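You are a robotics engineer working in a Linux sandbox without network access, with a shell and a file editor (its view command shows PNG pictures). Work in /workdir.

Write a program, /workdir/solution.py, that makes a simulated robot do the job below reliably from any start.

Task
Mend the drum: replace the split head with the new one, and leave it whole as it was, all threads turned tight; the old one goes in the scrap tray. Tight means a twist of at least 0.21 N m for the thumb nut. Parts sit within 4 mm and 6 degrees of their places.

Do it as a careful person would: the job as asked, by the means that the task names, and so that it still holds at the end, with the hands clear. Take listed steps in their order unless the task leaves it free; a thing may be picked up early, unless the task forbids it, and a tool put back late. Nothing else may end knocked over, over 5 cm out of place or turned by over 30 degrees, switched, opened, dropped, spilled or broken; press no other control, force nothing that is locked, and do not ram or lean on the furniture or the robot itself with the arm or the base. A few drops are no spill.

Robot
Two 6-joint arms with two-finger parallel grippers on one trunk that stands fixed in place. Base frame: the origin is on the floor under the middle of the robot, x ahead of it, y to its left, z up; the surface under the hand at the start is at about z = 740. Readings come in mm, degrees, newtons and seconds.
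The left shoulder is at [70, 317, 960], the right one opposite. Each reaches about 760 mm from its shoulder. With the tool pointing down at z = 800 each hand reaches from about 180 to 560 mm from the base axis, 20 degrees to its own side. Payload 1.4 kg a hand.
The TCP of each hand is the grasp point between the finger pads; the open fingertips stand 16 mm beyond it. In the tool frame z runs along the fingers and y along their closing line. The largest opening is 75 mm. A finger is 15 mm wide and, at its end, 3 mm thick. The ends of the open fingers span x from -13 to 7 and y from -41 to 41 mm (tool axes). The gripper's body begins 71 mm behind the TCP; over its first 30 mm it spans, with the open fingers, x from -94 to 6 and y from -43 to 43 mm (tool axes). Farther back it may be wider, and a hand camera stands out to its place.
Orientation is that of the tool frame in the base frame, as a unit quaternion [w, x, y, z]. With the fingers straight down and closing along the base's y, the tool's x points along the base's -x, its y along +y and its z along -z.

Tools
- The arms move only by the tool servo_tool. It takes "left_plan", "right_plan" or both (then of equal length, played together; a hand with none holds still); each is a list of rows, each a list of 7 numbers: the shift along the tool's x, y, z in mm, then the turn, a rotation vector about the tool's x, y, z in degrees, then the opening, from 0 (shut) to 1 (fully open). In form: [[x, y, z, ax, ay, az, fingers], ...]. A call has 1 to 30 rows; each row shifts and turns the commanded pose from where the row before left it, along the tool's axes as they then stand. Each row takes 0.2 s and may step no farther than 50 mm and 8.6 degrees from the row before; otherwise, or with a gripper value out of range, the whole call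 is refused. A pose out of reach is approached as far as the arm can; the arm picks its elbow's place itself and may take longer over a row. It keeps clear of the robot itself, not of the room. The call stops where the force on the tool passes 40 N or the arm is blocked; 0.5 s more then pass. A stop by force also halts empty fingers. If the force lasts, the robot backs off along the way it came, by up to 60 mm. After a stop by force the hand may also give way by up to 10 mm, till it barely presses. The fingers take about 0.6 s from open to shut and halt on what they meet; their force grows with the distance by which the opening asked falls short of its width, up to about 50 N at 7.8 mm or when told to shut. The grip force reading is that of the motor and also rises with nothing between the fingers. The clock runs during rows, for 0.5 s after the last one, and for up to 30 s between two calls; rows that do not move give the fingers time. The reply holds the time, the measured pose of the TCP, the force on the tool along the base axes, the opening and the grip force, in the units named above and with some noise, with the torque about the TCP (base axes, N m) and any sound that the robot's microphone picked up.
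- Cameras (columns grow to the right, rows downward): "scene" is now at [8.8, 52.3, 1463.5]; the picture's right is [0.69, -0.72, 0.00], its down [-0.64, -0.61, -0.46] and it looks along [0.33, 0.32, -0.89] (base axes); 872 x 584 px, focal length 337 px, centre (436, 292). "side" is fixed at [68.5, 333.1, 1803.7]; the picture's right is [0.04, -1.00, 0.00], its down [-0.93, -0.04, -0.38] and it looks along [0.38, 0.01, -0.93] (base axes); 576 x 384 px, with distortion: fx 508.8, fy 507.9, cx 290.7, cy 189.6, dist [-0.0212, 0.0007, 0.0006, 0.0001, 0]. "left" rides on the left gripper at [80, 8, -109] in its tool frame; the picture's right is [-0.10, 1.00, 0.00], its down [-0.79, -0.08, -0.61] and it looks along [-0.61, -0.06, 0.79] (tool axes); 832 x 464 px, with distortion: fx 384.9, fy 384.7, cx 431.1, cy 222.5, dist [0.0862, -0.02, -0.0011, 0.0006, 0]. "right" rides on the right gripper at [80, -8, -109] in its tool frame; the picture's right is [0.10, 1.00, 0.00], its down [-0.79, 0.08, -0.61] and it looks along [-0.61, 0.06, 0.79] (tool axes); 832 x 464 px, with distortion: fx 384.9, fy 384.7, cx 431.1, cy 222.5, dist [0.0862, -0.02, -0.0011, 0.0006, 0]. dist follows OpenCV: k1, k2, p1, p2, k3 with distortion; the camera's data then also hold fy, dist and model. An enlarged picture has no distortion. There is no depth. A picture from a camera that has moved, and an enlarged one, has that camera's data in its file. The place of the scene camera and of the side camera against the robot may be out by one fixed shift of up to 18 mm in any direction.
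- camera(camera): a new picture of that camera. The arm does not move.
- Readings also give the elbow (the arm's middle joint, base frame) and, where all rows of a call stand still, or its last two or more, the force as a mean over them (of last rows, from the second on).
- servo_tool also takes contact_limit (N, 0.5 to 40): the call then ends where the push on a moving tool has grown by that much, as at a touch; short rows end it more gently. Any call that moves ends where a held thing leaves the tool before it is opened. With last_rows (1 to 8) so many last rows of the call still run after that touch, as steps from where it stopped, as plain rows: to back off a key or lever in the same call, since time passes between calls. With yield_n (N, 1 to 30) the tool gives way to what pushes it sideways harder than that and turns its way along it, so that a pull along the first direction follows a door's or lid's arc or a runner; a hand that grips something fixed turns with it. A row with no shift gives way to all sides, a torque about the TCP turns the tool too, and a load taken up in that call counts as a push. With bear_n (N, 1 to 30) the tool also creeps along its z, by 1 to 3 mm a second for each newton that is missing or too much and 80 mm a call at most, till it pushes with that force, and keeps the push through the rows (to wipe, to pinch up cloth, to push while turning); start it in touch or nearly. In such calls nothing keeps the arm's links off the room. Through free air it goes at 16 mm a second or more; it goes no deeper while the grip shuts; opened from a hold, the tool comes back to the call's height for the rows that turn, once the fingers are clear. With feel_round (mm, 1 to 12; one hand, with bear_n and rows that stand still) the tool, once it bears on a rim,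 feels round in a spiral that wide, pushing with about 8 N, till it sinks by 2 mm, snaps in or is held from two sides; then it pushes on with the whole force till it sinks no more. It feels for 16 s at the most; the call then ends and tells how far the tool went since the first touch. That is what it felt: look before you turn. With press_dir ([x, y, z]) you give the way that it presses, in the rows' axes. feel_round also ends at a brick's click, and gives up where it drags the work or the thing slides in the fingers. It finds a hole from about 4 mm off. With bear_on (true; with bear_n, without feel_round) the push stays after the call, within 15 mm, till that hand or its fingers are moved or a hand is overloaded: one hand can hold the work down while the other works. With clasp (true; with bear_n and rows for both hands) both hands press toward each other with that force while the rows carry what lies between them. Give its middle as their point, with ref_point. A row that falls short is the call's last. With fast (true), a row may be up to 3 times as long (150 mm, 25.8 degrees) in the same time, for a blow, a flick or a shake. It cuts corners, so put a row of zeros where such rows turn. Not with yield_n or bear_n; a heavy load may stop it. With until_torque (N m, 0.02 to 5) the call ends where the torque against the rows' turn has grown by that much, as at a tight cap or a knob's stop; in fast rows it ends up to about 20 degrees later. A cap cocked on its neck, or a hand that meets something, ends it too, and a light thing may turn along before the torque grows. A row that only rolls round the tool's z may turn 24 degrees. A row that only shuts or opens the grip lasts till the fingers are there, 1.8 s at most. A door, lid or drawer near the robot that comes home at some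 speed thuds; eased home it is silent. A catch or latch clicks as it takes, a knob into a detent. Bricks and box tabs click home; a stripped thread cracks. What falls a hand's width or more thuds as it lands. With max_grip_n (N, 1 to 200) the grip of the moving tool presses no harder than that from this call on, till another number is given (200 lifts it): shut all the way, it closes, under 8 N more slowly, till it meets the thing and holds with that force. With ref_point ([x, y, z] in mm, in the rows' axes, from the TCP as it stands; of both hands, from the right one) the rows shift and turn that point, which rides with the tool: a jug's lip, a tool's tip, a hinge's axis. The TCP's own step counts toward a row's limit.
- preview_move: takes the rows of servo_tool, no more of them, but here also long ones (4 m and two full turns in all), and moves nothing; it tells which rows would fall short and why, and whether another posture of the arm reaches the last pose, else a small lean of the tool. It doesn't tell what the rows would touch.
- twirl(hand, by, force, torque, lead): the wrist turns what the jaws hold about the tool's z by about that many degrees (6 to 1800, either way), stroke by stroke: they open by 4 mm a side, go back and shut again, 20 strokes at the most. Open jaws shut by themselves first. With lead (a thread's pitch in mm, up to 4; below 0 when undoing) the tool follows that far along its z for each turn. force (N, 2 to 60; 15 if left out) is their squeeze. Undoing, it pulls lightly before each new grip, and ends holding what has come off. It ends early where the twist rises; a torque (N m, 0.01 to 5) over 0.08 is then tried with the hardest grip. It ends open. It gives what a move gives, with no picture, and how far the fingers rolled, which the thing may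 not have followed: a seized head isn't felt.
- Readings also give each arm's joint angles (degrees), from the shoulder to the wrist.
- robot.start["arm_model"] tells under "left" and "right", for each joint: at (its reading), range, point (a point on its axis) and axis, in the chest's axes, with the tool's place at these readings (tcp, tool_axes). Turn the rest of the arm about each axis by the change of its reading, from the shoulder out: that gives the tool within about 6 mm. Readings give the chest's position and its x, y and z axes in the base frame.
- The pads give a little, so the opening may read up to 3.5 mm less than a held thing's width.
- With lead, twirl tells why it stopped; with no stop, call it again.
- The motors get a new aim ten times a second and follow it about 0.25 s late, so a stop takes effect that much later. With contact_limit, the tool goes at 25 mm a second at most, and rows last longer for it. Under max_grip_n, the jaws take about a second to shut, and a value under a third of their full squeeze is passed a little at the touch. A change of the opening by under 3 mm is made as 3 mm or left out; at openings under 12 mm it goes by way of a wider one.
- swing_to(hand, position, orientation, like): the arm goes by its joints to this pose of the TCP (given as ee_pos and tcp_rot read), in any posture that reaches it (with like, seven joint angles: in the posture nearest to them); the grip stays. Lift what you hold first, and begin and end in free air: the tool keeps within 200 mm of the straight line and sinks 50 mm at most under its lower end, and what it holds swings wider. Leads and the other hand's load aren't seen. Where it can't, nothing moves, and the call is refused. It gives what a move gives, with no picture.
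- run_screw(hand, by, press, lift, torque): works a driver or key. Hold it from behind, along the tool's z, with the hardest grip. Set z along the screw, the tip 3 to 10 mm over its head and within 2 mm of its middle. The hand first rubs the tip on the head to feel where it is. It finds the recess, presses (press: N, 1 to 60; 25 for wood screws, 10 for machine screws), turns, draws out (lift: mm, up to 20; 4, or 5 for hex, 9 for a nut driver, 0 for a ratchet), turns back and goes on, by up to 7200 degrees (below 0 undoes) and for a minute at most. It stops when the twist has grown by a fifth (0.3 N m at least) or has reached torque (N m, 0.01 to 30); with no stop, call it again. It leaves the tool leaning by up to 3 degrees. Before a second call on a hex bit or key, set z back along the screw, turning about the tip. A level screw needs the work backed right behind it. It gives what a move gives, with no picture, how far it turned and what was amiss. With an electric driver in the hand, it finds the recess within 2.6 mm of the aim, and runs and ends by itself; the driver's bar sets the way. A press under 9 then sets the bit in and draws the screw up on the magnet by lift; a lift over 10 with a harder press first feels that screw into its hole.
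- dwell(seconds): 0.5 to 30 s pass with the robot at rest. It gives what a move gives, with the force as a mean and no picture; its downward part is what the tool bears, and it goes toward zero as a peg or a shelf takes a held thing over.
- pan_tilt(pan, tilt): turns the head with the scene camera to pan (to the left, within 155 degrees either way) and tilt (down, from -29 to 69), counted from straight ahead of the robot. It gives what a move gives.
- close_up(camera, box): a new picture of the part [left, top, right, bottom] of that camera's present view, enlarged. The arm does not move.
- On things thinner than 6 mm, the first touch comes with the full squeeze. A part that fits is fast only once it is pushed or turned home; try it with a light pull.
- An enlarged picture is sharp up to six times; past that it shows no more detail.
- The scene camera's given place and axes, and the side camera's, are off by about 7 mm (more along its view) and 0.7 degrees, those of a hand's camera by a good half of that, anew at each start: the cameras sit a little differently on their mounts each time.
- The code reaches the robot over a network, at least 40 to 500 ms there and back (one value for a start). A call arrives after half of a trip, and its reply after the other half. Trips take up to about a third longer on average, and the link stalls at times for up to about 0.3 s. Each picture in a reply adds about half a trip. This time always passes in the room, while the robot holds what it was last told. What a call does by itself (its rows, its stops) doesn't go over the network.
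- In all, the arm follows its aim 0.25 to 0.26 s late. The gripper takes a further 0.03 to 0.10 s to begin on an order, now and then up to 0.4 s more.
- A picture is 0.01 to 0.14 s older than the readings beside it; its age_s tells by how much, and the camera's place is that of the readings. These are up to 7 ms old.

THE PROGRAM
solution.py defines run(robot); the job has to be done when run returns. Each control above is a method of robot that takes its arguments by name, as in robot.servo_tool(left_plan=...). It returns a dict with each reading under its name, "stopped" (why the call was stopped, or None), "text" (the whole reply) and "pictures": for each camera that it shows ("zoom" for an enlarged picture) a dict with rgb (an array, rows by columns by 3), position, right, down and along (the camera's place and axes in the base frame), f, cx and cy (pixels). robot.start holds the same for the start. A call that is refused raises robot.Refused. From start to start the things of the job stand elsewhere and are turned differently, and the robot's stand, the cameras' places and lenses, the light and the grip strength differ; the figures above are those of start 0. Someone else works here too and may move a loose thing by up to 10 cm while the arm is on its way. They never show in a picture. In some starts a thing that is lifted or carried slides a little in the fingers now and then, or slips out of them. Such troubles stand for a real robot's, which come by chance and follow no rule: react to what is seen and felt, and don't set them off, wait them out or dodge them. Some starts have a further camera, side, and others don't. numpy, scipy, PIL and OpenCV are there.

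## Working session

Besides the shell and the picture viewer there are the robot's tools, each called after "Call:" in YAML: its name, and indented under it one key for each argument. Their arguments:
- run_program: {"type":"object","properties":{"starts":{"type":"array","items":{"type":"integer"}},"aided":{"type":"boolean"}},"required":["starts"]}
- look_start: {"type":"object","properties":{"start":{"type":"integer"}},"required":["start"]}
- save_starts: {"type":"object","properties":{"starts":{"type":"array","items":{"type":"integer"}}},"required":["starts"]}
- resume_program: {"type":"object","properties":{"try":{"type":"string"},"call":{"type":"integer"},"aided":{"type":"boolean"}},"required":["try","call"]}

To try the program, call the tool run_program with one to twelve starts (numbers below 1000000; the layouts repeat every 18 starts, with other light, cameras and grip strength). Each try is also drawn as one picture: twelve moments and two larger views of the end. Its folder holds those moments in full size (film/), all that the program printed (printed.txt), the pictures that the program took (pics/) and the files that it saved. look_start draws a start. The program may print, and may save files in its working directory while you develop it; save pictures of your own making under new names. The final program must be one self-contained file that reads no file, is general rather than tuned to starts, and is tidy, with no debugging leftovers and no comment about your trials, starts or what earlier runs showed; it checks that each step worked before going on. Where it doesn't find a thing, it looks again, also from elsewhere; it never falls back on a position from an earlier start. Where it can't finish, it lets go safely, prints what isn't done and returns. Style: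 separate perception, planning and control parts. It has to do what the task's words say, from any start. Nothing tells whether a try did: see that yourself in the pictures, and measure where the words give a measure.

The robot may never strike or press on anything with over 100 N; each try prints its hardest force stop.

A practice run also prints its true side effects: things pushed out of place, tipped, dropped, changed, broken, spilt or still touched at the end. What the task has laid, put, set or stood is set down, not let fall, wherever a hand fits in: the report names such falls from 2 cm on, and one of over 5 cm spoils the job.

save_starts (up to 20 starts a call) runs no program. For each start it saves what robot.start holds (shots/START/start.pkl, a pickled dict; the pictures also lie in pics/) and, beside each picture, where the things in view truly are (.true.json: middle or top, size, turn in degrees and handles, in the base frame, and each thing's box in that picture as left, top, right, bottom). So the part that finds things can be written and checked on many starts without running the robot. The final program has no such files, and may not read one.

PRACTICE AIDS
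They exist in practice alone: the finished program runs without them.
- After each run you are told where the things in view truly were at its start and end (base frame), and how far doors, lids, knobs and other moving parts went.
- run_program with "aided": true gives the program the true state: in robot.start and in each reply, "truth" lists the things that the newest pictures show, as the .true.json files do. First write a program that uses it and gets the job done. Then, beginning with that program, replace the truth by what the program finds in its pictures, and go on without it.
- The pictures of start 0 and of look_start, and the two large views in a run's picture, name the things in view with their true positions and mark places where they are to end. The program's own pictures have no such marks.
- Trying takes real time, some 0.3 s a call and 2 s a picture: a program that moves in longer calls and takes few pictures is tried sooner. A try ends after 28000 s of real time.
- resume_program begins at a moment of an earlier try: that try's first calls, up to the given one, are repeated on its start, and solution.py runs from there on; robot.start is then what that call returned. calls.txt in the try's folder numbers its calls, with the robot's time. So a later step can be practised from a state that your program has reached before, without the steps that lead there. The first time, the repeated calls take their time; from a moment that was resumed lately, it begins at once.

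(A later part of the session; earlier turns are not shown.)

View /workdir/runs/026_start66/film.png

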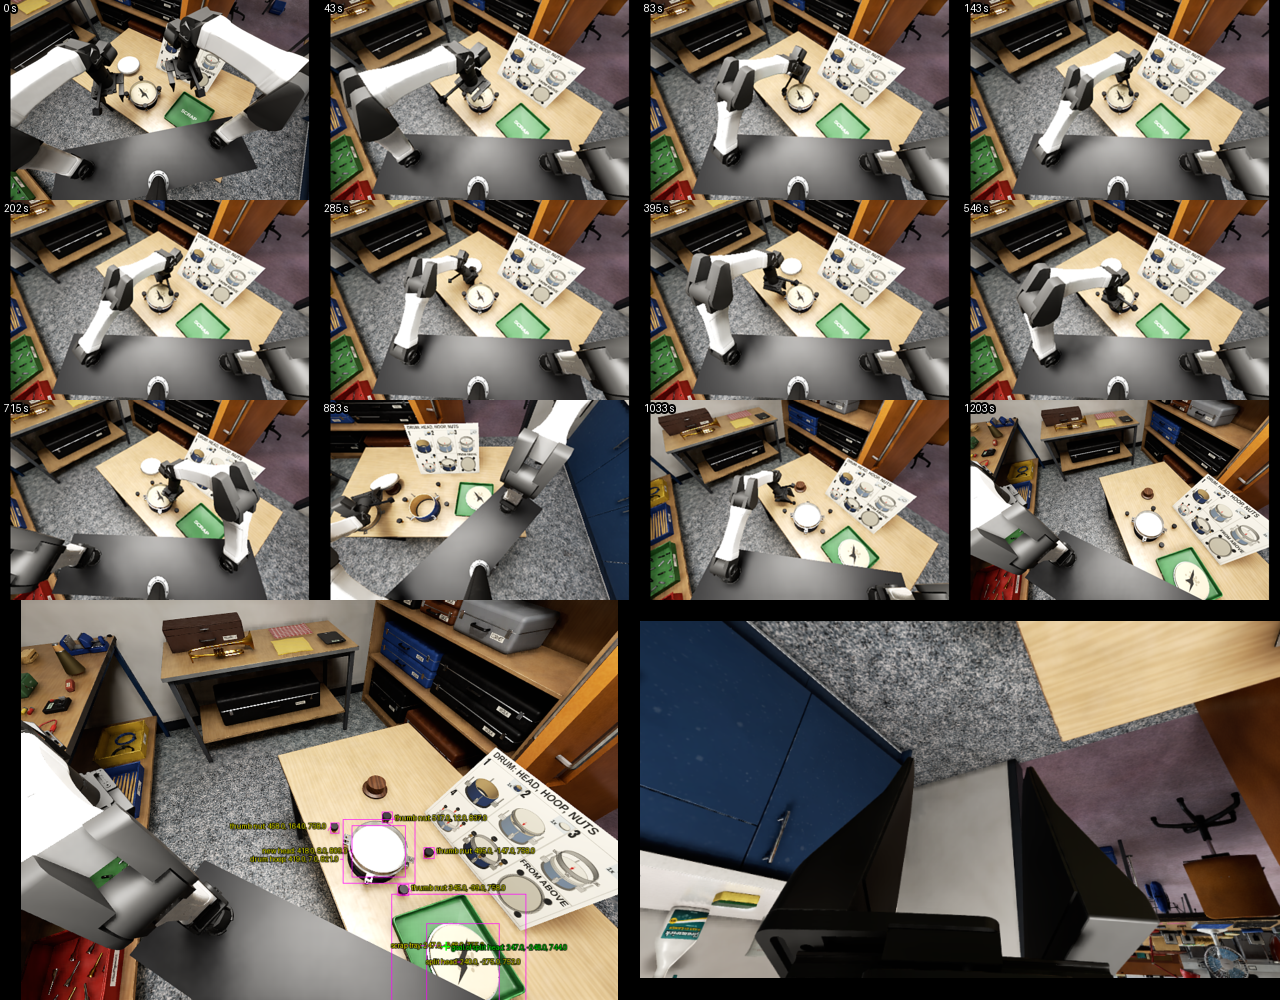

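```bash
cd /workdir && cat src/00_geometry.py src/10_edges.py
```

```text
"""Replaces the split head of a small drum.

The scene camera finds the parts; the hands' cameras measure them again before every grip and, in doing so,
calibrate the arms. The thumb nuts and the hoop come off and are set down on the table, the split head goes in
the scrap tray, and the drum is put together with the new head and tightened crosswise.
"""

import collections
import copy
import itertools

import cv2
import numpy as np
from scipy.spatial.transform import Rotation

# ======================================================================================
# Geometry (mm and degrees; poses are 4 x 4 matrices)
# ======================================================================================

UP = np.array([0.0, 0.0, 1.0])


def unit(v):
    v = np.asarray(v, float)
    return v / np.linalg.norm(v)


def rotvec(v):
    return cv2.Rodrigues(np.radians(np.asarray(v, float)))[0]


def logrot(R):
    return Rotation.from_matrix(R).as_rotvec(degrees=True)


def ortho(R):
    u, _, vt = np.linalg.svd(R)
    return u @ vt


def pose(R, p):
    T = np.eye(4)
    T[:3, :3], T[:3, 3] = R, p
    return T


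def shift(x=0.0, y=0.0, z=0.0):
    return pose(np.eye(3), (x, y, z))


def turn(x=0.0, y=0.0, z=0.0):
    return pose(rotvec((x, y, z)), 0)


def upright(x, y, z, yaw=0.0):
    return pose(rotvec((0, 0, yaw)), (x, y, z))


def inv(T):
    return pose(T[:3, :3].T, -T[:3, :3].T @ T[:3, 3])


def apply(T, P):
    return np.asarray(P, float) @ T[:3, :3].T + T[:3, 3]


def twist(x):
    return pose(rotvec(x[3:6]), x[:3])


def untwist(T):
    return np.r_[T[:3, 3], logrot(T[:3, :3])]


def between(A, B, share):
    return A @ twist(share * untwist(inv(A) @ B))


def gentle_shares(count):
    """Shares of a way for so many rows, of which the first and the last are half as long."""
    speed = np.minimum(np.minimum(np.arange(count), np.arange(count)[::-1]) + 1, 2.0)
    return np.cumsum(speed) / speed.sum()


def heading(v):
    return np.degrees(np.arctan2(v[1], v[0]))


def direction(yaw):
    return np.array([np.cos(np.radians(yaw)), np.sin(np.radians(yaw)), 0.0])


def wrap(angle, period=360.0):
    return (angle + period / 2) % period - period / 2


def tilt_of(T):
    return np.degrees(np.arccos(np.clip(T[2, 2], -1, 1)))


def levelled(T, z):
    return upright(T[0, 3], T[1, 3], z, heading(T[:, 0]))


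def flat_distance(a, b):
    return float(np.hypot(a[0] - b[0], a[1] - b[1]))


def tool_turn(azimuth, lean=0.0, roll=0.0):
    """Fingers down with the camera on the side away from azimuth; lean tips the fingers toward azimuth."""
    return turn(z=azimuth) @ turn(y=-lean) @ turn(y=180) @ turn(z=roll)


def axis_rot(axis, angle):
    """Rotation matrices about a coordinate axis for an array of angles in radians."""
    angle = np.asarray(angle, float)
    R = np.zeros(angle.shape + (3, 3))
    i, j = (axis + 1) % 3, (axis + 2) % 3
    R[..., axis, axis] = 1
    R[..., i, i] = R[..., j, j] = np.cos(angle)
    R[..., j, i] = np.sin(angle)
    R[..., i, j] = -np.sin(angle)
    return R


class Kinematics:
    """Closed-form kinematics of one arm: a turntable, three parallel joints and a two-joint wrist.
    Joint values count from the posture with the upper arm upright and the hand pointing straight ahead."""

    ZERO = np.array([0, 0, 90, 0, 90, 0.0])

    def __init__(self, start, side):
        model = start["arm_model"][side]
        moving = [i for i, (lo, hi) in enumerate(model["range"]) if hi > lo]
        chest = np.array(start["chest position"])
        T, points, axes = np.eye(4), [], []
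        for i, zero in zip(moving, self.ZERO):
            point, axis = np.array(model["point"][i]) + chest, unit(model["axis"][i])
            points.append(apply(T, point))
            axes.append(T[:3, :3] @ axis)
            R = rotvec(axis * (zero - model["at"][i]))
            T = T @ pose(R, point - R @ point)
        tcp = apply(T, np.array(model["tcp"]) + chest)
        sign = np.sign([axes[i][k] for i, k in enumerate((2, 1, 1, 1, 2, 0))])
        ends = (np.array(model["range"])[moving] - self.ZERO[:, None]) * sign[:, None]
        self.lo, self.hi = ends.min(1), ends.max(1)
        plane = np.array([1.0, 0, 1])
        wrist = np.array([points[4][0], points[0][1], points[3][2]])
        self.base = np.array([points[0][0], points[0][1], points[1][2]])
        self.links = [(b - a) * plane for a, b in zip([self.base, *points[1:4]], [*points[1:4], wrist])]
        self.tool = pose(rotvec((0, 90, 0)), (tcp - wrist) * plane)

    def frames(self, q):
        """Shoulder, elbow, first wrist joint and wrist centre, and the tool's pose, for rows of joint values."""
        a = np.radians(q)
        table = axis_rot(2, a[..., 0])
        points, p = [], self.base
        for i, link in enumerate(self.links):
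            R = table @ axis_rot(1, a[..., 1:i + 1].sum(-1))
            p = p + R @ link
            points.append(p)
        T = np.zeros(a.shape[:-1] + (4, 4))
        T[..., :3, :3], T[..., :3, 3], T[..., 3, 3] = R @ axis_rot(2, a[..., 4]) @ axis_rot(0, a[..., 5]), p, 1
        return points, T @ self.tool

    def forward(self, q):
        return self.frames(q)[1]

    def inverse(self, T):
        """Elbow-up joint values for tool poses; the arm is stretched toward those that are out of reach."""
        W = T @ inv(self.tool)
        p = W[..., :3, 3] - self.base
        q0 = np.arctan2(p[..., 1], p[..., 0])
        R = axis_rot(2, -q0) @ W[..., :3, :3]
        pitch = np.arctan2(-R[..., 2, 0], R[..., 0, 0])
        q4 = np.arcsin(np.clip(R[..., 1, 0], -1, 1))
        q5 = np.arctan2(-R[..., 1, 2], R[..., 1, 1])
        shoulder, upper, fore, hand = (complex(link[0], -link[2]) for link in self.links)
        goal = np.hypot(p[..., 0], p[..., 1]) - 1j * p[..., 2] - shoulder - hand * np.exp(1j * pitch)
        cos = (np.abs(goal) ** 2 - abs(upper) ** 2 - abs(fore) ** 2) / (2 * abs(upper) * abs(fore))
        bend = np.arccos(np.clip(cos, -1, 1))
        q2 = bend - np.angle(fore / upper)
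        q1 = np.angle(goal / upper) - np.angle(abs(upper) + abs(fore) * np.exp(1j * bend))
        return wrap(np.degrees(np.stack([q0, q1, q2, pitch - q1 - q2, q4, q5], -1)))

    def margin(self, q):
        """Degrees to the nearest joint limit or to the stretched elbow; negative if out of reach."""
        return np.minimum(np.minimum(q - self.lo, self.hi - q).min(-1), q[..., 2] + 62)


# ======================================================================================
# Perception: fitting the edges of known shapes to a picture
# ======================================================================================

class Picture:
    """One camera picture with its lens, prepared for edge searches."""

    def __init__(self, data):
        self.rgb = np.asarray(data["rgb"])
        self.h, self.w = self.rgb.shape[:2]
        self.f = np.array([data["f"], data.get("fy", data["f"])], float)
        self.c = np.array([data["cx"], data["cy"]], float) - 0.5
        self.dist = np.array(data.get("dist", np.zeros(5)), float)
        self.pose = pose(ortho(np.column_stack([data["right"], data["down"], data["along"]])), data["position"])
        self.tone = cv2.GaussianBlur(np.log(self.rgb.astype(np.float32) + 40), (0, 0), 0.8)
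        self.blocked = np.zeros((self.h, self.w), np.uint8)
        self._maps = {}

    def project(self, P):
        z = np.maximum(P[..., 2], 1.0)
        x, y = np.clip(P[..., 0] / z, -9, 9), np.clip(P[..., 1] / z, -9, 9)
        k1, k2, p1, p2 = self.dist[:4]
        r2 = np.minimum(x * x + y * y, 2.0)
        k = 1 + k1 * r2 + k2 * r2 * r2
        u = x * k + 2 * p1 * x * y + p2 * (r2 + 2 * x * x)
        v = y * k + 2 * p2 * x * y + p1 * (r2 + 2 * y * y)
        return np.stack([u, v], -1) * self.f + self.c

    def rays(self, px):
        K = np.array([[self.f[0], 0, self.c[0]], [0, self.f[1], self.c[1]], [0, 0, 1]])
        xy = cv2.undistortPoints(np.asarray(px, float).reshape(-1, 1, 2), K, self.dist)[:, 0]
        return np.column_stack([xy, np.ones(len(xy))])

    def block(self, points, grow=4):
        """Exclude the convex hull of camera-frame points from all searches."""
        hull = cv2.convexHull(np.rint(self.project(points)).astype(np.int32))
        cv2.fillConvexPoly(self.blocked, hull, 1)
        cv2.polylines(self.blocked, [hull], True, 1, 2 * int(grow * self.f[0] / 385) + 1)

    def block_balls(self, centres, radii):
        for centre, radius in zip(centres, radii):
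            if centre[2] > 2 * radius:
                u, v = np.rint(self.project(centre))
                cv2.circle(self.blocked, (int(u), int(v)), int(self.f[0] * radius / centre[2]), 1, -1)

    def box_round(self, centre, radius):
        """The part of the picture to enlarge for a ball in the camera's frame."""
        half = np.clip(self.f[0] * radius / max(centre[2], 1), self.h / 11, self.h / 2 - 1)
        u, v = np.clip(self.project(centre), half, [self.w - half, self.h - half])
        return [int(u - half), int(v - half), int(u + half), int(v + half)]

    def free(self, px, margin=3):
        ok = (px > margin).all(1) & (px[:, 0] < self.w - 1 - margin) & (px[:, 1] < self.h - 1 - margin)
        i = np.rint(px[ok]).astype(int)
        ok[ok] = self.blocked[i[:, 1], i[:, 0]] == 0
        return ok

    @staticmethod
    def sample(image, px):
        px = px.astype(np.float32)
        return cv2.remap(image, px[..., 0], px[..., 1], cv2.INTER_LINEAR, borderMode=cv2.BORDER_REPLICATE)

    def edge_profile(self, px, normal, signed, reach):
        """Edge strength at whole-pixel steps along each normal; signed edges must brighten along it."""
        steps = np.arange(-reach - 1, reach + 2)
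        line = px[:, None] + steps[None, :, None] * normal[:, None]
        side = 1.5 * normal[:, None, ::-1] * [1, -1]
        tone = sum(self.sample(self.tone, line + k * side) for k in (-1, 0, 1)) / 3
        g = (tone[:, 2:] - tone[:, :-2]) / 2
        return np.where(signed[:, None], np.maximum(g.mean(-1), 0), np.sqrt((g * g).mean(-1)))

    def edge_maps(self, cell):
        """Coarse maps of edge strength, one for each of 16 directions, tolerant to shifts of one cell."""
        if cell not in self._maps:
            grey = cv2.GaussianBlur(self.tone.mean(-1), (0, 0), 0.7)
            gx, gy = cv2.Sobel(grey, cv2.CV_32F, 1, 0) / 8, cv2.Sobel(grey, cv2.CV_32F, 0, 1) / 8
            size = np.hypot(gx, gy) + 1e-6
            strength = size / (size + 0.04) * (self.blocked == 0) * (size > 0.012)
            angle = np.arctan2(gy, gx) * np.float32(8 / np.pi)
            maps = []
            for k in range(16):
                m = strength * np.maximum(1.3 - np.abs(wrap(angle - k, 16)), 0).clip(0, 1)
                m = cv2.dilate(m.astype(np.float32), np.ones((cell | 1, cell | 1), np.uint8))
                maps.append(cv2.GaussianBlur(m, (0, 0), cell / 2)[::cell, ::cell])
            self._maps[cell] = np.array(maps)
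        return self._maps[cell]


def edge_rows(P, tangent, dark=None):
    """Edge samples as rows: point, tangent, direction of the darker side (zero if unknown)."""
    out = np.zeros((len(P), 9))
    out[:, :3], out[:, 3:6] = P, tangent
    if dark is not None:
        out[:, 6:9] = dark
    return out


def moved_rows(T, rows):
    R = T[:3, :3].T
    return np.hstack([apply(T, rows[:, :3]), rows[:, 3:6] @ R, rows[:, 6:9] @ R])


def circle(r, z, step=3.0, dark=None):
    """Samples of a level circle; dark is the (radial, vertical) direction of its darker side."""
    a = np.linspace(0, 2 * np.pi, max(8, int(2 * np.pi * r / step)), endpoint=False)
    out = np.column_stack([np.cos(a), np.sin(a), 0 * a])
    side = None if dark is None else dark[0] * out + dark[1] * UP
    return edge_rows(r * out + z * UP, np.column_stack([-out[:, 1], out[:, 0], 0 * a]), side)


def polyline(points, step=2.0, dark=None):
    points, rows = np.array(points, float), []
    for a, b in zip(points[:-1], points[1:]):
        n = max(1, int(np.linalg.norm(b - a) / step))
        rows.append(edge_rows(a + ((np.arange(n) + 0.5) / n)[:, None] * (b - a), unit(b - a), dark))
    return np.vstack(rows)


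def outline(profile, eye, step=2.0, dark=0, ends=(True, True)):
    """Silhouette of a convex turned body, given as (radius, height) from the bottom up; dark=1: darker inside."""
    profile = np.array(profile, float)
    d = np.diff(profile, axis=0)
    normals = np.vstack([[0, -1], np.column_stack([d[:, 1], -d[:, 0]]), [0, 1]])
    rows = [np.zeros((0, 9))]
    for i, (r, z) in enumerate(profile):
        if (i > 0 or ends[0]) and (i < len(profile) - 1 or ends[1]):
            c = circle(r, z, step)
            away = c[:, :2] @ eye[:2] / r - r
            facing = [n[0] * away + n[1] * (eye[2] - z) > 0 for n in normals[i:i + 2]]
            rows.append(c[facing[0] != facing[1]])
    for (r0, z0), (r1, z1), n in zip(profile[:-1], profile[1:], normals[1:-1]):
        cos = (r0 - n[1] * (eye[2] - z0) / n[0]) / max(np.hypot(*eye[:2]), 1e-6)
        if abs(cos) < 1:
            for way in (-1, 1):
                u = direction(heading(eye) + way * np.degrees(np.arccos(cos)))
                rows.append(polyline([r0 * u + z0 * UP, r1 * u + z1 * UP], step))
    rows = np.vstack(rows)
    rows[:, 6:9] = dark * (profile[:, 1].mean() * UP - rows[:, :3]) / 10
    return rows


def behind_cylinder(P, eye, r, z0, z1, hollow=False):
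    d = eye - P
    a = np.maximum((d[:, :2] ** 2).sum(1), 1e-9)
    b = (P[:, :2] * d[:, :2]).sum(1) / a
    disc = b * b - ((P[:, :2] ** 2).sum(1) - r * r) / a
    root = np.sqrt(np.maximum(disc, 0))
    t0, t1 = -b - root, -b + root
    dz = np.where(np.abs(d[:, 2]) < 1e-6, 1e-6, d[:, 2])
    s0, s1 = (z0 - P[:, 2]) / dz, (z1 - P[:, 2]) / dz
    s0, s1 = np.maximum(np.minimum(s0, s1), 0), np.minimum(np.maximum(s0, s1), 1)
    if hollow:
        return (disc > 0) & (((t0 > s0) & (t0 < s1)) | ((t1 > s0) & (t1 < s1)))
    return (disc > 0) & (np.maximum(t0, s0) < np.minimum(t1, s1))


def behind_box(P, eye, lo, hi):
    d = np.where(np.abs(eye - P) < 1e-6, 1e-6, eye - P)
    s0, s1 = (lo - P) / d, (hi - P) / d
    return np.maximum(np.minimum(s0, s1).max(1), 0) < np.minimum(np.maximum(s0, s1).min(1), 1)


def visible_edges(pic, shape, T, others=()):
    """Unhidden edge samples of a shape at T; others are (shape, pose) in the way, all in the camera's frame."""
    eye = inv(T)[:3, 3]
    rows = shape.edges(eye)
    P = apply(T, rows[:, :3])
    rows = rows[pic.free(pic.project(P)) & (P[:, 2] > 25)]
    rows = rows[~shape.hides(rows[:, :3], eye)]
    for other, at in others:
        rows = rows[~other.hides(apply(inv(at) @ T, rows[:, :3]), inv(at)[:3, 3])]
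    P = apply(T, rows[:, :3])
    px = pic.project(P)
    tangent = pic.project(P + 0.1 * rows[:, 3:6] @ T[:3, :3].T) - px
    normal = tangent[:, ::-1] * [1, -1] / np.maximum(np.linalg.norm(tangent, axis=1, keepdims=True), 1e-9)
    toward_dark = ((pic.project(P + 0.1 * rows[:, 6:9] @ T[:3, :3].T) - px) * normal).sum(1)
    normal[toward_dark > 0] *= -1
    return rows, px, normal, rows[:, 6:9].any(1)


def match_edges(pic, px, normal, signed, reach):
    """For each sample the offset of the likeliest edge along its normal, and a weight from 0 to 1."""
    g = pic.edge_profile(px, normal, signed, reach + 1)
    left, mid, right = g[:, :-2], g[:, 1:-1], g[:, 2:]
    steps = np.arange(-reach, reach + 1)
    strength = np.where((mid >= left) & (mid > right) & (mid > 0.012), mid / (mid + 0.04), 0)
    best = np.argmax(strength * np.exp(-(steps / (0.9 * reach)) ** 2), axis=1)
    i = np.arange(len(px))
    a, b, c = left[i, best], mid[i, best], right[i, best]
    return steps[best] + np.clip(0.5 * (a - c) / np.minimum(a - 2 * b + c, -1e-9), -0.5, 0.5), strength[i, best]


def edge_jacobian(pic, T, points, px, normal):
    P = apply(T, points)
    grad = np.column_stack([((pic.project(P + 0.05 * axis) - px) * normal).sum(1) / 0.05 for axis in T[:3, :3].T])
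    return np.hstack([grad, np.cross(points, grad) * np.pi / 180])


class Fit:
    """A fitted pose with its information matrix and how well its edge samples were matched."""

    def __init__(self, T, info=None, hits=(), surprise=0.0):
        self.T, self.surprise = T, surprise
        self.info = np.zeros((6, 6)) if info is None else info
        self.count, self.found = len(hits), float(np.sum(hits))
        self.support = self.found / max(self.count, 1)
        self.merit = self.found / (self.count + 15) * np.exp(-surprise / 400)
        self.evidence = (self.found - 0.2 * self.count) * np.exp(-surprise / 400)

    def holds(self, least):
        """Whether enough of the shape's edges were found, and near enough to where they were expected."""
        return self.support > least and self.found > 12 and self.surprise < 40


def refine(pic, shape, T, prior, prior_info, reaches, others=()):
    """Robust Gauss-Newton fit of a pose to the picture's edges, held by a prior."""
    for reach in reaches:
        rows, px, normal, signed = visible_edges(pic, shape, T, others)
        if len(rows) < 8:
            return Fit(T)
        offset, strength = match_edges(pic, px, normal, signed, reach)
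        J = edge_jacobian(pic, T, rows[:, :3], px, normal)
        x, off = np.zeros(6), untwist(inv(prior) @ T)
        scale = max(0.8, reach / 4)
        for widen in (2.0, 1.4, 1.0, 1.0):
            w = strength / (1 + ((offset - J @ x) / (scale * widen)) ** 2) ** 2 / (1.5 * scale) ** 2
            info = J.T @ (J * w[:, None])
            x = np.linalg.solve(info + prior_info, J.T @ (w * offset) - prior_info @ off)
        T = T @ twist(x)
    hits = strength * np.exp(-((offset - J @ x) / 1.5) ** 2)
    return Fit(T, info, hits, (off + x) @ prior_info @ (off + x))


def best_shifts(pic, shape, T, radius, cell, others):
    """(score, samples, pose) for the two shifts of the shape's picture, within radius pixels, that match best."""
    rows, px, normal, signed = visible_edges(pic, shape, T, others)
    if len(rows) < 8:
        return []
    n = int(radius / cell) + 1
    maps = np.pad(pic.edge_maps(cell), ((0, 0), (n + 1, n + 1), (n + 1, n + 1)))
    way = np.rint(np.arctan2(normal[:, 1], normal[:, 0]) * 8 / np.pi).astype(int) % 16
    score = np.zeros((2 * n + 1, 2 * n + 1), np.float32)
    for (u, v), k, one_way in zip(np.rint(px / cell).astype(int) + 1, way, signed):
        window = np.s_[v:v + 2 * n + 1, u:u + 2 * n + 1]
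        score += maps[k][window] if one_way else 0.6 * np.maximum(maps[k][window], maps[k - 8][window])
    peaks = np.argwhere(score >= cv2.dilate(score, np.ones((5, 5), np.uint8)))
    peaks = peaks[np.argsort(-score[peaks[:, 0], peaks[:, 1]])[:2]]
    middle, distance = px.mean(0), np.linalg.norm(apply(T, rows[:, :3].mean(0)))
    out = []
    for v, u in peaks:
        a, b = (unit(r) for r in pic.rays([middle, middle + cell * np.array([u - n, v - n])]))
        out.append((score[v, u], len(rows), shift(*(distance * (b - a))) @ T))
    return out


def locate(pic, shape, guess, cov, others=()):
    """The pose of a shape in the camera's frame, searched as widely as the guess's covariance asks for."""
    prior_info = np.linalg.inv(cov)
    rows, px, normal, _ = visible_edges(pic, shape, guess, others)
    if len(rows) < 8:
        return Fit(guess)
    J = edge_jacobian(pic, guess, rows[:, :3], px, normal)
    spread = np.sqrt(np.percentile(((J @ cov) * J).sum(1), 90))
    fits = [refine(pic, shape, guess, guess, prior_info, reaches, others) for reaches in ((10, 7, 5, 3, 3), (4, 3, 3))]
    if spread > 3:
        rng = np.random.default_rng(0)
        draws = rng.multivariate_normal(np.zeros(6), cov, int(np.clip(spread, 6, 30)))
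        cell = int(np.clip(spread / 3, 2, 5))
        starts = []
        for x in [np.zeros(6), *draws]:
            starts += best_shifts(pic, shape, guess @ twist(x), min(3 * spread, 150), cell, others)
        starts.sort(key=lambda start: -start[0] / (start[1] + 15))
        reaches = (12, 9, 6, 4, 3, 3) if cell > 3 else (6, 4, 3, 3)
        fits += [refine(pic, shape, T, guess, prior_info, reaches, others) for _, _, T in starts[:6]]
    best = max(fits, key=lambda fit: fit.evidence)
    if cov[5, 5] > 20:
        moved, most = guess @ shift(*(inv(guess) @ best.T)[:2, 3]), min(np.sqrt(cov[5, 5]) // 2, 8)
        fits += [refine(pic, shape, moved @ turn(z=5 * k), guess, prior_info, (10, 7, 5, 3), others)
                 for k in np.arange(-most, most + 1)]
        best = max(fits, key=lambda fit: fit.evidence)
    return refine(pic, shape, best.T, guess, prior_info, (4, 3, 3), others)


def locate_held(pic, shape, guess, sigma, others=()):
    """Like locate, for a thing that has mostly stayed as it was but may have slid or turned by much more,
    except in the ways with a sigma under 1, in which it is held."""
    best, sigma = None, np.array(sigma)
    for scale in (0.35, 1.0, 3.0):
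        fit = locate(pic, shape, guess, np.diag(np.square(sigma * np.where(sigma < 1, min(scale, 1), scale))), others)
        if best is None or fit.evidence > best.evidence + 0.25 * abs(best.evidence):
            best = fit
        if scale >= 1 and best.support > 0.4:
            break
    return best


def best_spin(pic, shape, fit, sigma, others=()):
    """The best of a fit and of those that start from it with a turn about the shape's axis, which only small parts show."""
    starts = [fit.T @ turn(z=spin) for spin in np.arange(-10, 11, 2.5)]
    fits = [refine(pic, shape, T, T, np.diag(1 / np.square(sigma)), (6, 4, 3, 3), others) for T in starts]
    return max([fit, *fits], key=lambda fit: fit.evidence)
```

```bash
cd /workdir && cat src/20_shapes.py src/25_scene.py src/27_fallen.py
```

```text
# ======================================================================================
# Perception: the shapes of the parts
# ======================================================================================

TABLE = 740.0
PLATE = np.array([(-60, -410, 870), (152, 410, 895.0)])  # corners of the robot's shoulder plate
ROD_CIRCLE, ROD_TOP = 99.0, 86.0
HEAD_SEAT, HOOP_SEAT, NUT_SEAT = 60.8, 68.8, 71.8       # undersides of the parts above the table
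SHELL_RADIUS, SHELL_TOP = 76.0, 74.8
HEAD_RADIUS, HEAD_HEIGHT = 84.5, 16.0
HOOP_WALL, HOOP_HEIGHT, EAR_REACH = 82.6, 24.0, 109.0
NUT_HEIGHT, KNOB_RADIUS, KNOB_FOOT = 37.2, 14.1, 23.3
THREAD = 6.5                                            # mm, and so turns, from a nut's seat to where it comes free
NEW_HEAD_LEVEL = 31.0                                   # underside of the new head on its rest
TRAY_HALF, TRAY_FLOOR, TRAY_HEIGHT = 115.0, 4.0, 30.0
LEAFLET_HEIGHT = 270.0
QUARTERS = [turn(z=90 * i) for i in range(4)]
RING_TILTS = {0: 1, 8: 6, 16: 12, 24: 16, 32: 20, 40: 24}   # ways to lie: a tilt, and in how many directions it is tried


class Group:
    """Shapes that move as one; the muted ones only hide the others."""

    def __init__(self, parts, muted=()):
        self.parts, self.muted = list(parts), list(muted)

    def edges(self, eye):
        return np.vstack([moved_rows(T, shape.edges(apply(inv(T), eye))) for shape, T in self.parts])

    def hides(self, P, eye):
        hidden = np.zeros(len(P), bool)
        for shape, T in self.parts + self.muted:
            hidden |= shape.hides(apply(inv(T), P), apply(inv(T), eye))
        return hidden


class Nut:
    """Thumb nut; the origin is the middle of the barrel's open end."""

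    radius, height = KNOB_RADIUS, NUT_HEIGHT
    rim = np.vstack([circle(r, z, 12)[:, :3] for r, z in ((6.6, 0), (KNOB_RADIUS, KNOB_FOOT), (KNOB_RADIUS, NUT_HEIGHT - 1))])
    tilts, spins = {0: 1, 45: 8, 85: 16, 130: 8, 180: 1}, (0,)
    likely, sure = 0.36, 0.52   # shares of its edges that must match: where it is expected, and anywhere else

    def edges(self, eye):
        r = KNOB_RADIUS
        knob = [(r - 1, KNOB_FOOT), (r, KNOB_FOOT + 1), (r, NUT_HEIGHT - 2.1), (r - 2.1, NUT_HEIGHT)]
        barrel = outline([(6.6, 0), (6.6, KNOB_FOOT)], eye, 0.8, ends=(True, False))
        apart = ~behind_cylinder(barrel[:, :3], eye, r + 1, KNOB_FOOT - 0.5, NUT_HEIGHT)
        return np.vstack([outline(knob, eye, 1.5, dark=1), barrel[apart]])

    def hides(self, P, eye):
        return (behind_cylinder(P, eye, 13.2, KNOB_FOOT + 0.5, NUT_HEIGHT - 1.5)
                | behind_cylinder(P, eye, 6.2, 0.3, KNOB_FOOT))


class RodTip:
    """The end of a rod that stands out over the hoop; the origin is the middle of its flat top."""

    def edges(self, eye):
        return np.vstack([outline([(2.95, -13), (2.95, -1.1), (2, 0)], eye, 0.5, ends=(False, False)),
                          circle(2, 0, 0.3)])

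    def hides(self, P, eye):
        return np.zeros(len(P), bool)


class Hoop:
    """Hoop with four ears; the origin is the middle of its underside."""

    radius, height = EAR_REACH - 8, HOOP_HEIGHT
    rim = np.vstack([circle(89, 0, 25)[:, :3], [EAR_REACH * direction(90 * i) for i in range(4)]])
    tilts, spins = RING_TILTS, range(0, 90, 6)
    likely, sure = 0.3, 0.35

    def __init__(self):
        ear = polyline([(89, -10, 3), (109, -10, 3), (109, 10, 3), (89, 10, 3)])
        self.rows = np.vstack([circle(81.1, HOOP_HEIGHT, dark=(1, 0)),
                               circle(84.1, HOOP_HEIGHT, dark=(-1, 0)),
                               circle(89, 3, 5), circle(89, 0, 5),
                               *(moved_rows(T, ear) for T in QUARTERS)])

    def edges(self, eye):
        return self.rows

    def hides(self, P, eye):
        hidden = np.zeros(len(P), bool)
        for r, z0, z1 in ((81.6, 0, 23.5), (83.6, 0, 23.5), (86, 0.4, 2.6), (88.4, 0.4, 2.6)):
            hidden |= behind_cylinder(P, eye, r, z0, z1, hollow=True)
        for T in QUARTERS:
            hidden |= behind_box(apply(T, P), apply(T, eye), (85, -9.6, 0.4), (108.6, 9.6, 2.6))
        return hidden


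class Head:
    """Drum head: a film over a ring; the origin is the middle of the ring's underside."""

    radius, height, rim = HEAD_RADIUS, HEAD_HEIGHT, circle(HEAD_RADIUS, 0, 25)[:, :3]
    tilts, spins = RING_TILTS, (0,)
    likely, sure = 0.3, 0.35

    def __init__(self):
        self.rows = np.vstack([circle(78.9, HEAD_HEIGHT, dark=(1, -1)),
                               circle(HEAD_RADIUS, 8, 4), circle(HEAD_RADIUS, 0, 4)])

    def edges(self, eye):
        """Seen edge-on, the far side of the film could be taken for the near side of the ring, so it is left out."""
        edge_on = abs(eye[2] - HEAD_HEIGHT / 2) < 0.15 * np.hypot(*eye[:2])
        return self.rows[self.rows[:, :2] @ eye[:2] > HEAD_RADIUS ** 2] if edge_on else self.rows

    def hides(self, P, eye):
        return behind_cylinder(P, eye, 78.4, 1, HEAD_HEIGHT - 0.3) | behind_cylinder(P, eye, 84, 0.3, 7.7)


class Shell:
    """Drum shell with its foot, lugs and rods; the origin is on the table under its middle."""

    radius, height = ROD_CIRCLE + KNOB_RADIUS, NUT_SEAT + NUT_HEIGHT

    def edges(self, eye):
        rows = [circle(84, 0, 5, dark=(-1, 0))]
        for T in QUARTERS:
            at = T @ shift(ROD_CIRCLE)
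            rows.append(moved_rows(at, outline([(3, 46), (3, ROD_TOP)], apply(inv(at), eye), ends=(False, True))))
        return np.vstack(rows)

    def hides(self, P, eye):
        hidden = behind_cylinder(P, eye, 75.5, 0, 74.5) | behind_cylinder(P, eye, 83.5, 0.3, 5)
        for T in QUARTERS:
            hidden |= behind_box(apply(T, P), apply(T, eye), (76, -6.5, 24), (105, 6.5, 44))
        return hidden


class Tray:
    """Square tray; the origin is on the table under its middle."""

    radius, height = 1.42 * TRAY_HALF, TRAY_HEIGHT

    def __init__(self):
        def square(half, z):
            return [moved_rows(T, polyline([(half, -half, z), (half, half, z)], 5)) for T in QUARTERS]
        self.rows = np.vstack(square(TRAY_HALF, TRAY_HEIGHT) + square(TRAY_HALF, 0) + square(TRAY_HALF - 5, TRAY_FLOOR))

    def edges(self, eye):
        return self.rows

    def hides(self, P, eye):
        lo, hi = (TRAY_HALF - 4.5, 0.5 - TRAY_HALF, 0.3), (TRAY_HALF - 0.5, TRAY_HALF - 0.5, TRAY_HEIGHT - 0.5)
        return np.any([behind_box(apply(T, P), apply(T, eye), lo, hi) for T in QUARTERS], 0)


class Fingers:
    """Both fingers at an opening, in the tool's frame."""

    SECTIONS = ((16, -5, 2.7), (1.5, -18, 5.2), (-11, -27, 7.4), (-48, -62, 22.4), (-62, -94, 22.8))  # z, -x end, thickness

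    def __init__(self, width):
        self.half = width / 2

    def edges(self, eye):
        rows = []
        for s in (-1, 1):
            back = [(6, s * (self.half + t), z) for z, _, t in self.SECTIONS[:4]]
            face = [(x, s * self.half, z) for z, x in ((16, 6), (16, -5), (1.5, -18))]
            rows += [polyline(back, 1.0, dark=(0, -s, 0)), polyline(face, 1.5, dark=(0, s, 0)),
                     polyline([(6, s * self.half, 16), back[0]], 0.4, dark=(0, 0, -1))]
        return np.vstack(rows)

    def hides(self, P, eye):
        return np.zeros(len(P), bool)

    def hulls(self):
        """Convex pieces that together hold the fingers and the gripper's body."""
        out = [np.array([(x, y, z) for x in (6, -94) for y in (-62, 62) for z in (-61, -85)], float)]
        for s in (-1, 1):
            corners = [[(x, s * (self.half + y), z) for x in (6, x0) for y in (0, t)] for z, x0, t in self.SECTIONS]
            out += [np.array(a + b, float) for a, b in zip(corners[:-1], corners[1:])]
        return out


class Block:
    """An upright cylinder that is only kept clear of."""

    def __init__(self, radius, height):
        self.radius, self.height = radius, height


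def middle_of(shape, T):
    return apply(T, shape.height / 2 * UP)


def rested(shape, T, z):
    """A part's pose, raised or lowered until its lowest point is at a height."""
    return shift(z=z - apply(T, shape.rim)[:, 2].min()) @ T


def rod_pose(i, height=0.0):
    return QUARTERS[i] @ shift(ROD_CIRCLE, 0, height)


NUT, ROD_TIP, HOOP, HEAD, BARE_SHELL, TRAY = Nut(), RodTip(), Hoop(), Head(), Shell(), Tray()
NUTS = ("first nut", "second nut", "third nut", "fourth nut")
SHAPES = {"drum": BARE_SHELL, "tray": TRAY, "old head": HEAD, "new head": HEAD, "hoop": HOOP, **dict.fromkeys(NUTS, NUT),
          "rest": Block(71, NEW_HEAD_LEVEL + HEAD_HEIGHT), "hoop's place": Block(HOOP.radius, HOOP.height)}
SEATS = {"old head": shift(z=HEAD_SEAT), "new head": shift(z=HEAD_SEAT), "hoop": shift(z=HOOP_SEAT),
         **{name: rod_pose(i, NUT_SEAT) for i, name in enumerate(NUTS)}}
AS_FOUND = {name: T for name, T in SEATS.items() if name != "new head"}


def near_seat(name, T):
    """Whether a part with this pose in the drum's frame (None: unseen) is on its rod, on the shell or over the rods."""
    if T is None:
        return False
    off = T[:3, 3] - SEATS[name][:3, 3]
    if name in NUTS:
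        return np.hypot(*off[:2]) < 5 and off[2] < THREAD + 5
    return np.linalg.norm(off) < (5 if name == "hoop" else 28) and tilt_of(T) < (3 if name == "hoop" else 16)


def on_seat(name, T):
    """Whether a part with this pose in the drum's frame (None: unseen) sits in its place."""
    return T is not None and np.linalg.norm(T[:3, 3] - SEATS[name][:3, 3]) < 5 and (name in NUTS or tilt_of(T) < 2.3)


def drum_shape(fitted, muted=()):
    """The shell with the parts that are on it, given as their poses by name."""
    parts = [(BARE_SHELL, np.eye(4))] + [(SHAPES[name], T) for name, T in fitted.items()]
    return Group([part for part in parts if part[0] not in muted], [part for part in parts if part[0] in muted])


# ======================================================================================
# Perception: a first survey of the table from the head camera
# ======================================================================================

class TopView:
    """A picture redrawn as seen from straight above, true to scale at one height over the table."""

    CELL, CORNER, CELLS = 4.0, np.array([100.0, -750.0]), (240, 430)
    GRID = CORNER + CELL * np.indices(CELLS).transpose(1, 2, 0)

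    def __init__(self, pic, camera, height):
        P = apply(inv(camera), np.dstack([self.GRID, np.full(self.CELLS, TABLE + height)]))
        px = pic.project(P)
        self.seen = pic.free(px.reshape(-1, 2)).reshape(self.CELLS) & (P[..., 2] > 25)
        rgb = np.log(pic.sample(pic.rgb, px).astype(np.float32) + 15)
        self.light = rgb.mean(-1)
        self.grain = cv2.medianBlur(np.abs(self.light - cv2.medianBlur(self.light, 5)), 5)
        self.blue = cv2.medianBlur(rgb[..., 2] - rgb[..., 0], 3)
        self.green = rgb[..., 1] - np.maximum(rgb[..., 0], rgb[..., 2])

    @classmethod
    def ring(cls, image, inner, outer):
        """Mean of an image over a ring round each cell."""
        n = int(outer / cls.CELL)
        r = cls.CELL * np.hypot(*np.mgrid[-n:n + 1, -n:n + 1])
        kernel = ((r >= inner) & (r <= outer)).astype(np.float32)
        return cv2.filter2D(image.astype(np.float32), -1, kernel / kernel.sum(), borderType=cv2.BORDER_CONSTANT)

    @classmethod
    def beside(cls, image, offset):
        return np.roll(image, tuple(-np.rint(offset[:2] / cls.CELL).astype(int)), (0, 1))

    @classmethod
    def peaks(cls, score, least, count=3):
        score = cv2.GaussianBlur(score.astype(np.float32), (0, 0), 0.7)
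        top = np.argwhere((score >= cv2.dilate(score, np.ones((21, 21), np.uint8))) & (score > least))
        return [tuple(i) for i in top[np.argsort(-score[top[:, 0], top[:, 1]])[:count]]]

    @classmethod
    def distance(cls, point):
        return np.linalg.norm(cls.GRID - point[:2], axis=-1)

    @classmethod
    def lookup(cls, image, P):
        i = np.clip(np.rint((np.asarray(P)[..., :2] - cls.CORNER) / cls.CELL).astype(int), 0, np.array(cls.CELLS) - 1)
        return image[i[..., 0], i[..., 1]]


def head_picture(data):
    """A picture from the head camera without the shoulder plate."""
    pic = Picture(data)
    corners = [(x, y, PLATE[1, 2]) for x in (20, PLATE[1, 0] + 10) for y in PLATE[:, 1]]
    pic.block(apply(inv(pic.pose), corners))
    return pic


def glare_box(pic):
    """The box round a large washed-out patch, which an enlarged picture exposes better; None if there is none."""
    glare = (cv2.GaussianBlur(pic.rgb[..., :2].min(-1), (0, 0), 2) > 240) & (pic.blocked == 0)
    glare = cv2.morphologyEx(glare.astype(np.uint8), cv2.MORPH_OPEN, np.ones((11, 11), np.uint8))
    _, _, stats, middles = cv2.connectedComponentsWithStats(glare)
    for (x, y, w, h, area), middle in zip(stats[1:], middles[1:]):
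        if area > 0.04 * glare.size and np.abs(middle / [pic.w, pic.h] - 0.5).max() < 0.25:
            return [int(v) for v in (x, y, x + w, y + h)]
    return None


def best_level_fit(pic, camera, shape, guesses, sigma):
    """The best edge fit of a level shape near any of the guessed poses: (pose in the base frame, support)."""
    fits = [locate(pic, shape, inv(camera) @ T, np.diag(np.square(sigma))) for T in guesses]
    if not fits:
        return None, 0.0
    best = max(fits, key=lambda fit: fit.merit)
    return camera @ best.T, best.support


def find_drum(pic, camera):
    """Four dark knobs round a bright film."""
    view = TopView(pic, camera, NUT_SEAT + 30)
    bright = np.percentile(view.light[view.seen], 90)
    dark = np.clip((bright - view.light - 0.3) / 0.7, 0, 1) * view.seen
    knob, film = TopView.ring(dark, 0, 10), TopView.ring((1 - dark) * view.seen, 45, 72)
    yaws = np.arange(0, 90, 3.0)
    scores = np.array([np.min([TopView.beside(knob, ROD_CIRCLE * direction(yaw + 90 * i)) for i in range(4)], 0)
                       for yaw in yaws])
    score = (scores.max(0) - TopView.ring(dark, 88, 110)) * film
    guesses = [upright(*TopView.GRID[i], TABLE, yaws[scores[(..., *i)].argmax()]) for i in TopView.peaks(score, 0.1, 4)]
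    T, support = best_level_fit(pic, camera, drum_shape(AS_FOUND), guesses, (5, 5, 1, 0.3, 0.3, 3))
    note('drum', support, [score[i] for i in TopView.peaks(score, 0.2)])  #DBG
    return T if support > 0.38 else None


class Colours:
    """Sorts the cells of top views by their colour against that of the wood round the drum."""

    def __init__(self, pic, camera, drum):
        view = TopView(pic, camera, 0)
        near = view.seen & (np.abs(TopView.distance(drum[:3, 3]) - 190) < 50)
        near &= (view.light > np.median(view.light[near]) - 0.1) & (view.green < 0.1)
        self.light, self.blue, self.grain = (np.median(image[near]) for image in (view.light, view.blue, view.grain))

    def wood(self, view):
        return (view.seen & (np.abs(view.blue - self.blue + 0.09) < 0.22) & (view.green < 0.03)
                & (view.grain < 2.5 * self.grain + 0.02) & (np.abs(view.light - self.light + 0.1) < 0.4))

    def white(self, view):
        return view.seen & (view.blue > self.blue + 0.13) & (view.light > self.light - 0.25)

    @staticmethod
    def green(view):
        return view.seen & (view.green > 0.15)


def find_new_head(pic, camera, colours, drum):
    """A white disc with wood round it."""
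    view = TopView(pic, camera, NEW_HEAD_LEVEL + HEAD_HEIGHT)
    white = colours.white(view)
    score = (TopView.ring(white, 0, 74) - TopView.ring(white, 92, 112)) * (TopView.distance(drum[:3, 3]) > 150)
    guesses = [upright(*TopView.GRID[i], TABLE + NEW_HEAD_LEVEL) for i in TopView.peaks(score, 0.6, 2)]
    T, support = best_level_fit(pic, camera, HEAD, guesses, (6, 6, 1, 0.3, 0.3, 0.1))
    note('head', support, [score[i] for i in TopView.peaks(score, 0.3)])  #DBG
    return T if support > 0.2 else None


def find_tray(pic, camera, colours):
    """A green square on the wood; a part of it may be hidden."""
    view = TopView(pic, camera, TRAY_HEIGHT - 8)
    green, wood = colours.green(view).astype(np.float32), colours.wood(view).astype(np.float32)
    offsets = TopView.CELL * np.mgrid[-52:53, -52:53].transpose(1, 2, 0)
    yaws, scores = np.arange(0, 90, 3.0), []
    for yaw in yaws:
        edge = np.abs(offsets @ rotvec((0, 0, yaw))[:2, :2]).max(-1) - TRAY_HALF
        inside, round_it = (edge < 0).astype(np.float32), ((edge > 0) & (edge < 25)).astype(np.float32)
        scores.append((cv2.filter2D(green - wood, -1, inside) + cv2.filter2D(0.3 * wood - green, -1, round_it)) / inside.sum())
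    scores = np.array(scores)
    guesses = [upright(*TopView.GRID[i], TABLE, yaws[scores[(..., *i)].argmax()])
               for i in TopView.peaks(scores.max(0), 0.25, 2)]
    T, support = best_level_fit(pic, camera, TRAY, guesses, (6, 6, 1, 0.3, 0.3, 3))
    note('tray', support, [scores.max(0)[i] for i in TopView.peaks(scores.max(0), 0.1)])  #DBG
    return T if support > 0.2 else None


def largest_patch(mask, least):
    """The largest connected part of a mask, without its parts that are narrower than least mm."""
    size = int(least / TopView.CELL) | 1
    mask = cv2.morphologyEx(mask.astype(np.uint8), cv2.MORPH_OPEN, cv2.getStructuringElement(cv2.MORPH_ELLIPSE, (size, size)))
    count, labels, stats, _ = cv2.connectedComponentsWithStats(mask)
    return labels == 1 + np.argmax(stats[1:, cv2.CC_STAT_AREA]) if count > 1 else mask > 0


def convex_patch(mask):
    filled = np.zeros(mask.shape, np.uint8)
    if mask.any():
        cv2.fillConvexPoly(filled, cv2.convexHull(cv2.findNonZero(mask.astype(np.uint8))), 1)
    return filled > 0


def distance_from(mask):
    return TopView.CELL * np.minimum(cv2.distanceTransform((~mask).astype(np.uint8), cv2.DIST_L2, 5), 500)


def map_table(pic, camera, colours, round_things):
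    """Masks of the table top, bare or behind the known things, and of the leaflet, the large pale patch on it."""
    view = TopView(pic, camera, 0)
    table = largest_patch((distance_from(colours.green(view)) < 12) | colours.wood(view), 20)
    known = np.zeros(TopView.CELLS, bool)
    for T, radius, height in round_things:
        for z in np.linspace(0, height, 4):
            scale = (camera[2, 3] - TABLE) / (camera[2, 3] - TABLE - z)
            known |= TopView.distance(camera[:3, 3] + scale * (T[:3, 3] - camera[:3, 3])) < radius * scale
    whole = convex_patch(table)
    pale = whole & ~table & ~known & (distance_from(colours.white(view)) < 50)
    strange = distance_from(whole & (table | known)) > 12
    return whole & (distance_from(strange) > 12), convex_patch(largest_patch(pale, 60))


def table_outline(table):
    """Mask of the smallest rectangle round a table that is seen in part."""
    corners = cv2.boxPoints(cv2.minAreaRect(cv2.findNonZero(table.astype(np.uint8))))
    return cv2.fillConvexPoly(np.zeros(table.shape, np.uint8), np.rint(corners).astype(np.int32), 1) > 0


# ======================================================================================
# Perception: parts that have fallen or been moved
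# ======================================================================================

class FallenSearch:
    """Searches one picture for a part that may lie in any way, on any of a few levels.
    ground(point) is the level at a point, and vacant(point) tells whether the part can have its middle there."""

    LEVELS = (2.0, NEW_HEAD_LEVEL, HEAD_SEAT + 14)

    def __init__(self, pic, camera, shape, ground, vacant, others):
        self.pic, self.camera, self.shape = pic, camera, shape
        self.ground, self.vacant, self.others = ground, vacant, others
        self.attitudes = [rested(shape, turn(z=360 * k / count) @ turn(y=tilt) @ shift(z=-shape.height / 2), 0)
                          for tilt, count in shape.tilts.items() for k in range(count)]

    def guesses(self, near, radius):
        """(score, pose) for each attitude where its edges match best within a radius of a point, the best first."""
        eye, back, out = self.camera[:3, 3], inv(self.camera), []
        scale = self.pic.f[0] / np.linalg.norm(near - eye)
        cell = int(np.clip(max(2.5 * scale, radius * scale / 40), 2, 8))
        for attitude, level in itertools.product(self.attitudes, self.LEVELS):
            height = TABLE + level + middle_of(self.shape, attitude)[2]
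            at = eye + (near - eye) * (height - eye[2]) / (near[2] - eye[2])
            if level > 5 and max(self.ground(at + radius * s * direction(a)) for a in range(0, 360, 30) for s in (0, 0.5, 1)) < level - 8:
                continue
            T = shift(at[0], at[1], TABLE + level) @ attitude
            for score, count, S in best_shifts(self.pic, self.shape, back @ T, radius * scale, cell, ()):
                ray = middle_of(self.shape, self.camera @ S) - eye
                middle = eye + ray * (height - eye[2]) / ray[2]
                if ray[2] < 0 and (level < 5 or abs(self.ground(middle) - level) < 8) and self.vacant(middle):
                    out.append((score - 0.2 * count, shift(*(middle - at)) @ T))
        return sorted(out, key=lambda guess: -guess[0])

    def refined(self, T, reaches):
        """(fit, pose); the part may turn about its middle, and rise by a small share of its size."""
        middle = shift(*middle_of(self.shape, T))
        prior, tipping = inv(self.camera) @ middle, 2 if abs(T[2, 2]) > 0.999 else 8
        sigma = [10, 10, 3 + self.shape.radius / 8, tipping, tipping, 10]
        fit = refine(self.pic, Group([(self.shape, inv(middle) @ T)]), prior, prior, np.diag(1 / np.square(sigma)),
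                     reaches, self.others)
        return fit, self.camera @ fit.T @ inv(middle) @ T

    def best(self, near, radius):
        """The best (fit, pose) within a radius of a point."""
        def strongest(fits):
            return max(fits, key=lambda pair: pair[0].evidence, default=(Fit(np.eye(4)), np.eye(4)))

        places = []
        for _, T in self.guesses(near, radius):
            middle = middle_of(self.shape, T)
            if len(places) < 3 and all(np.linalg.norm(middle - place) > 30 for place in places):
                places.append(middle)
        _, T = strongest([self.refined(T, (10, 7, 5, 3, 3)) for place in places for _, T in self.guesses(place, 25)[:12]])
        _, T = strongest([self.refined(T @ turn(z=spin), (8, 5, 3, 3)) for spin in self.shape.spins])
        return strongest([self.refined(shift(*(k * self.shape.radius / 6 * unit(T[:3, 3] - self.camera[:3, 3]))) @ T, (6, 4, 3, 3))
                          for k in (0, -1, 1, -2, 2)])
```

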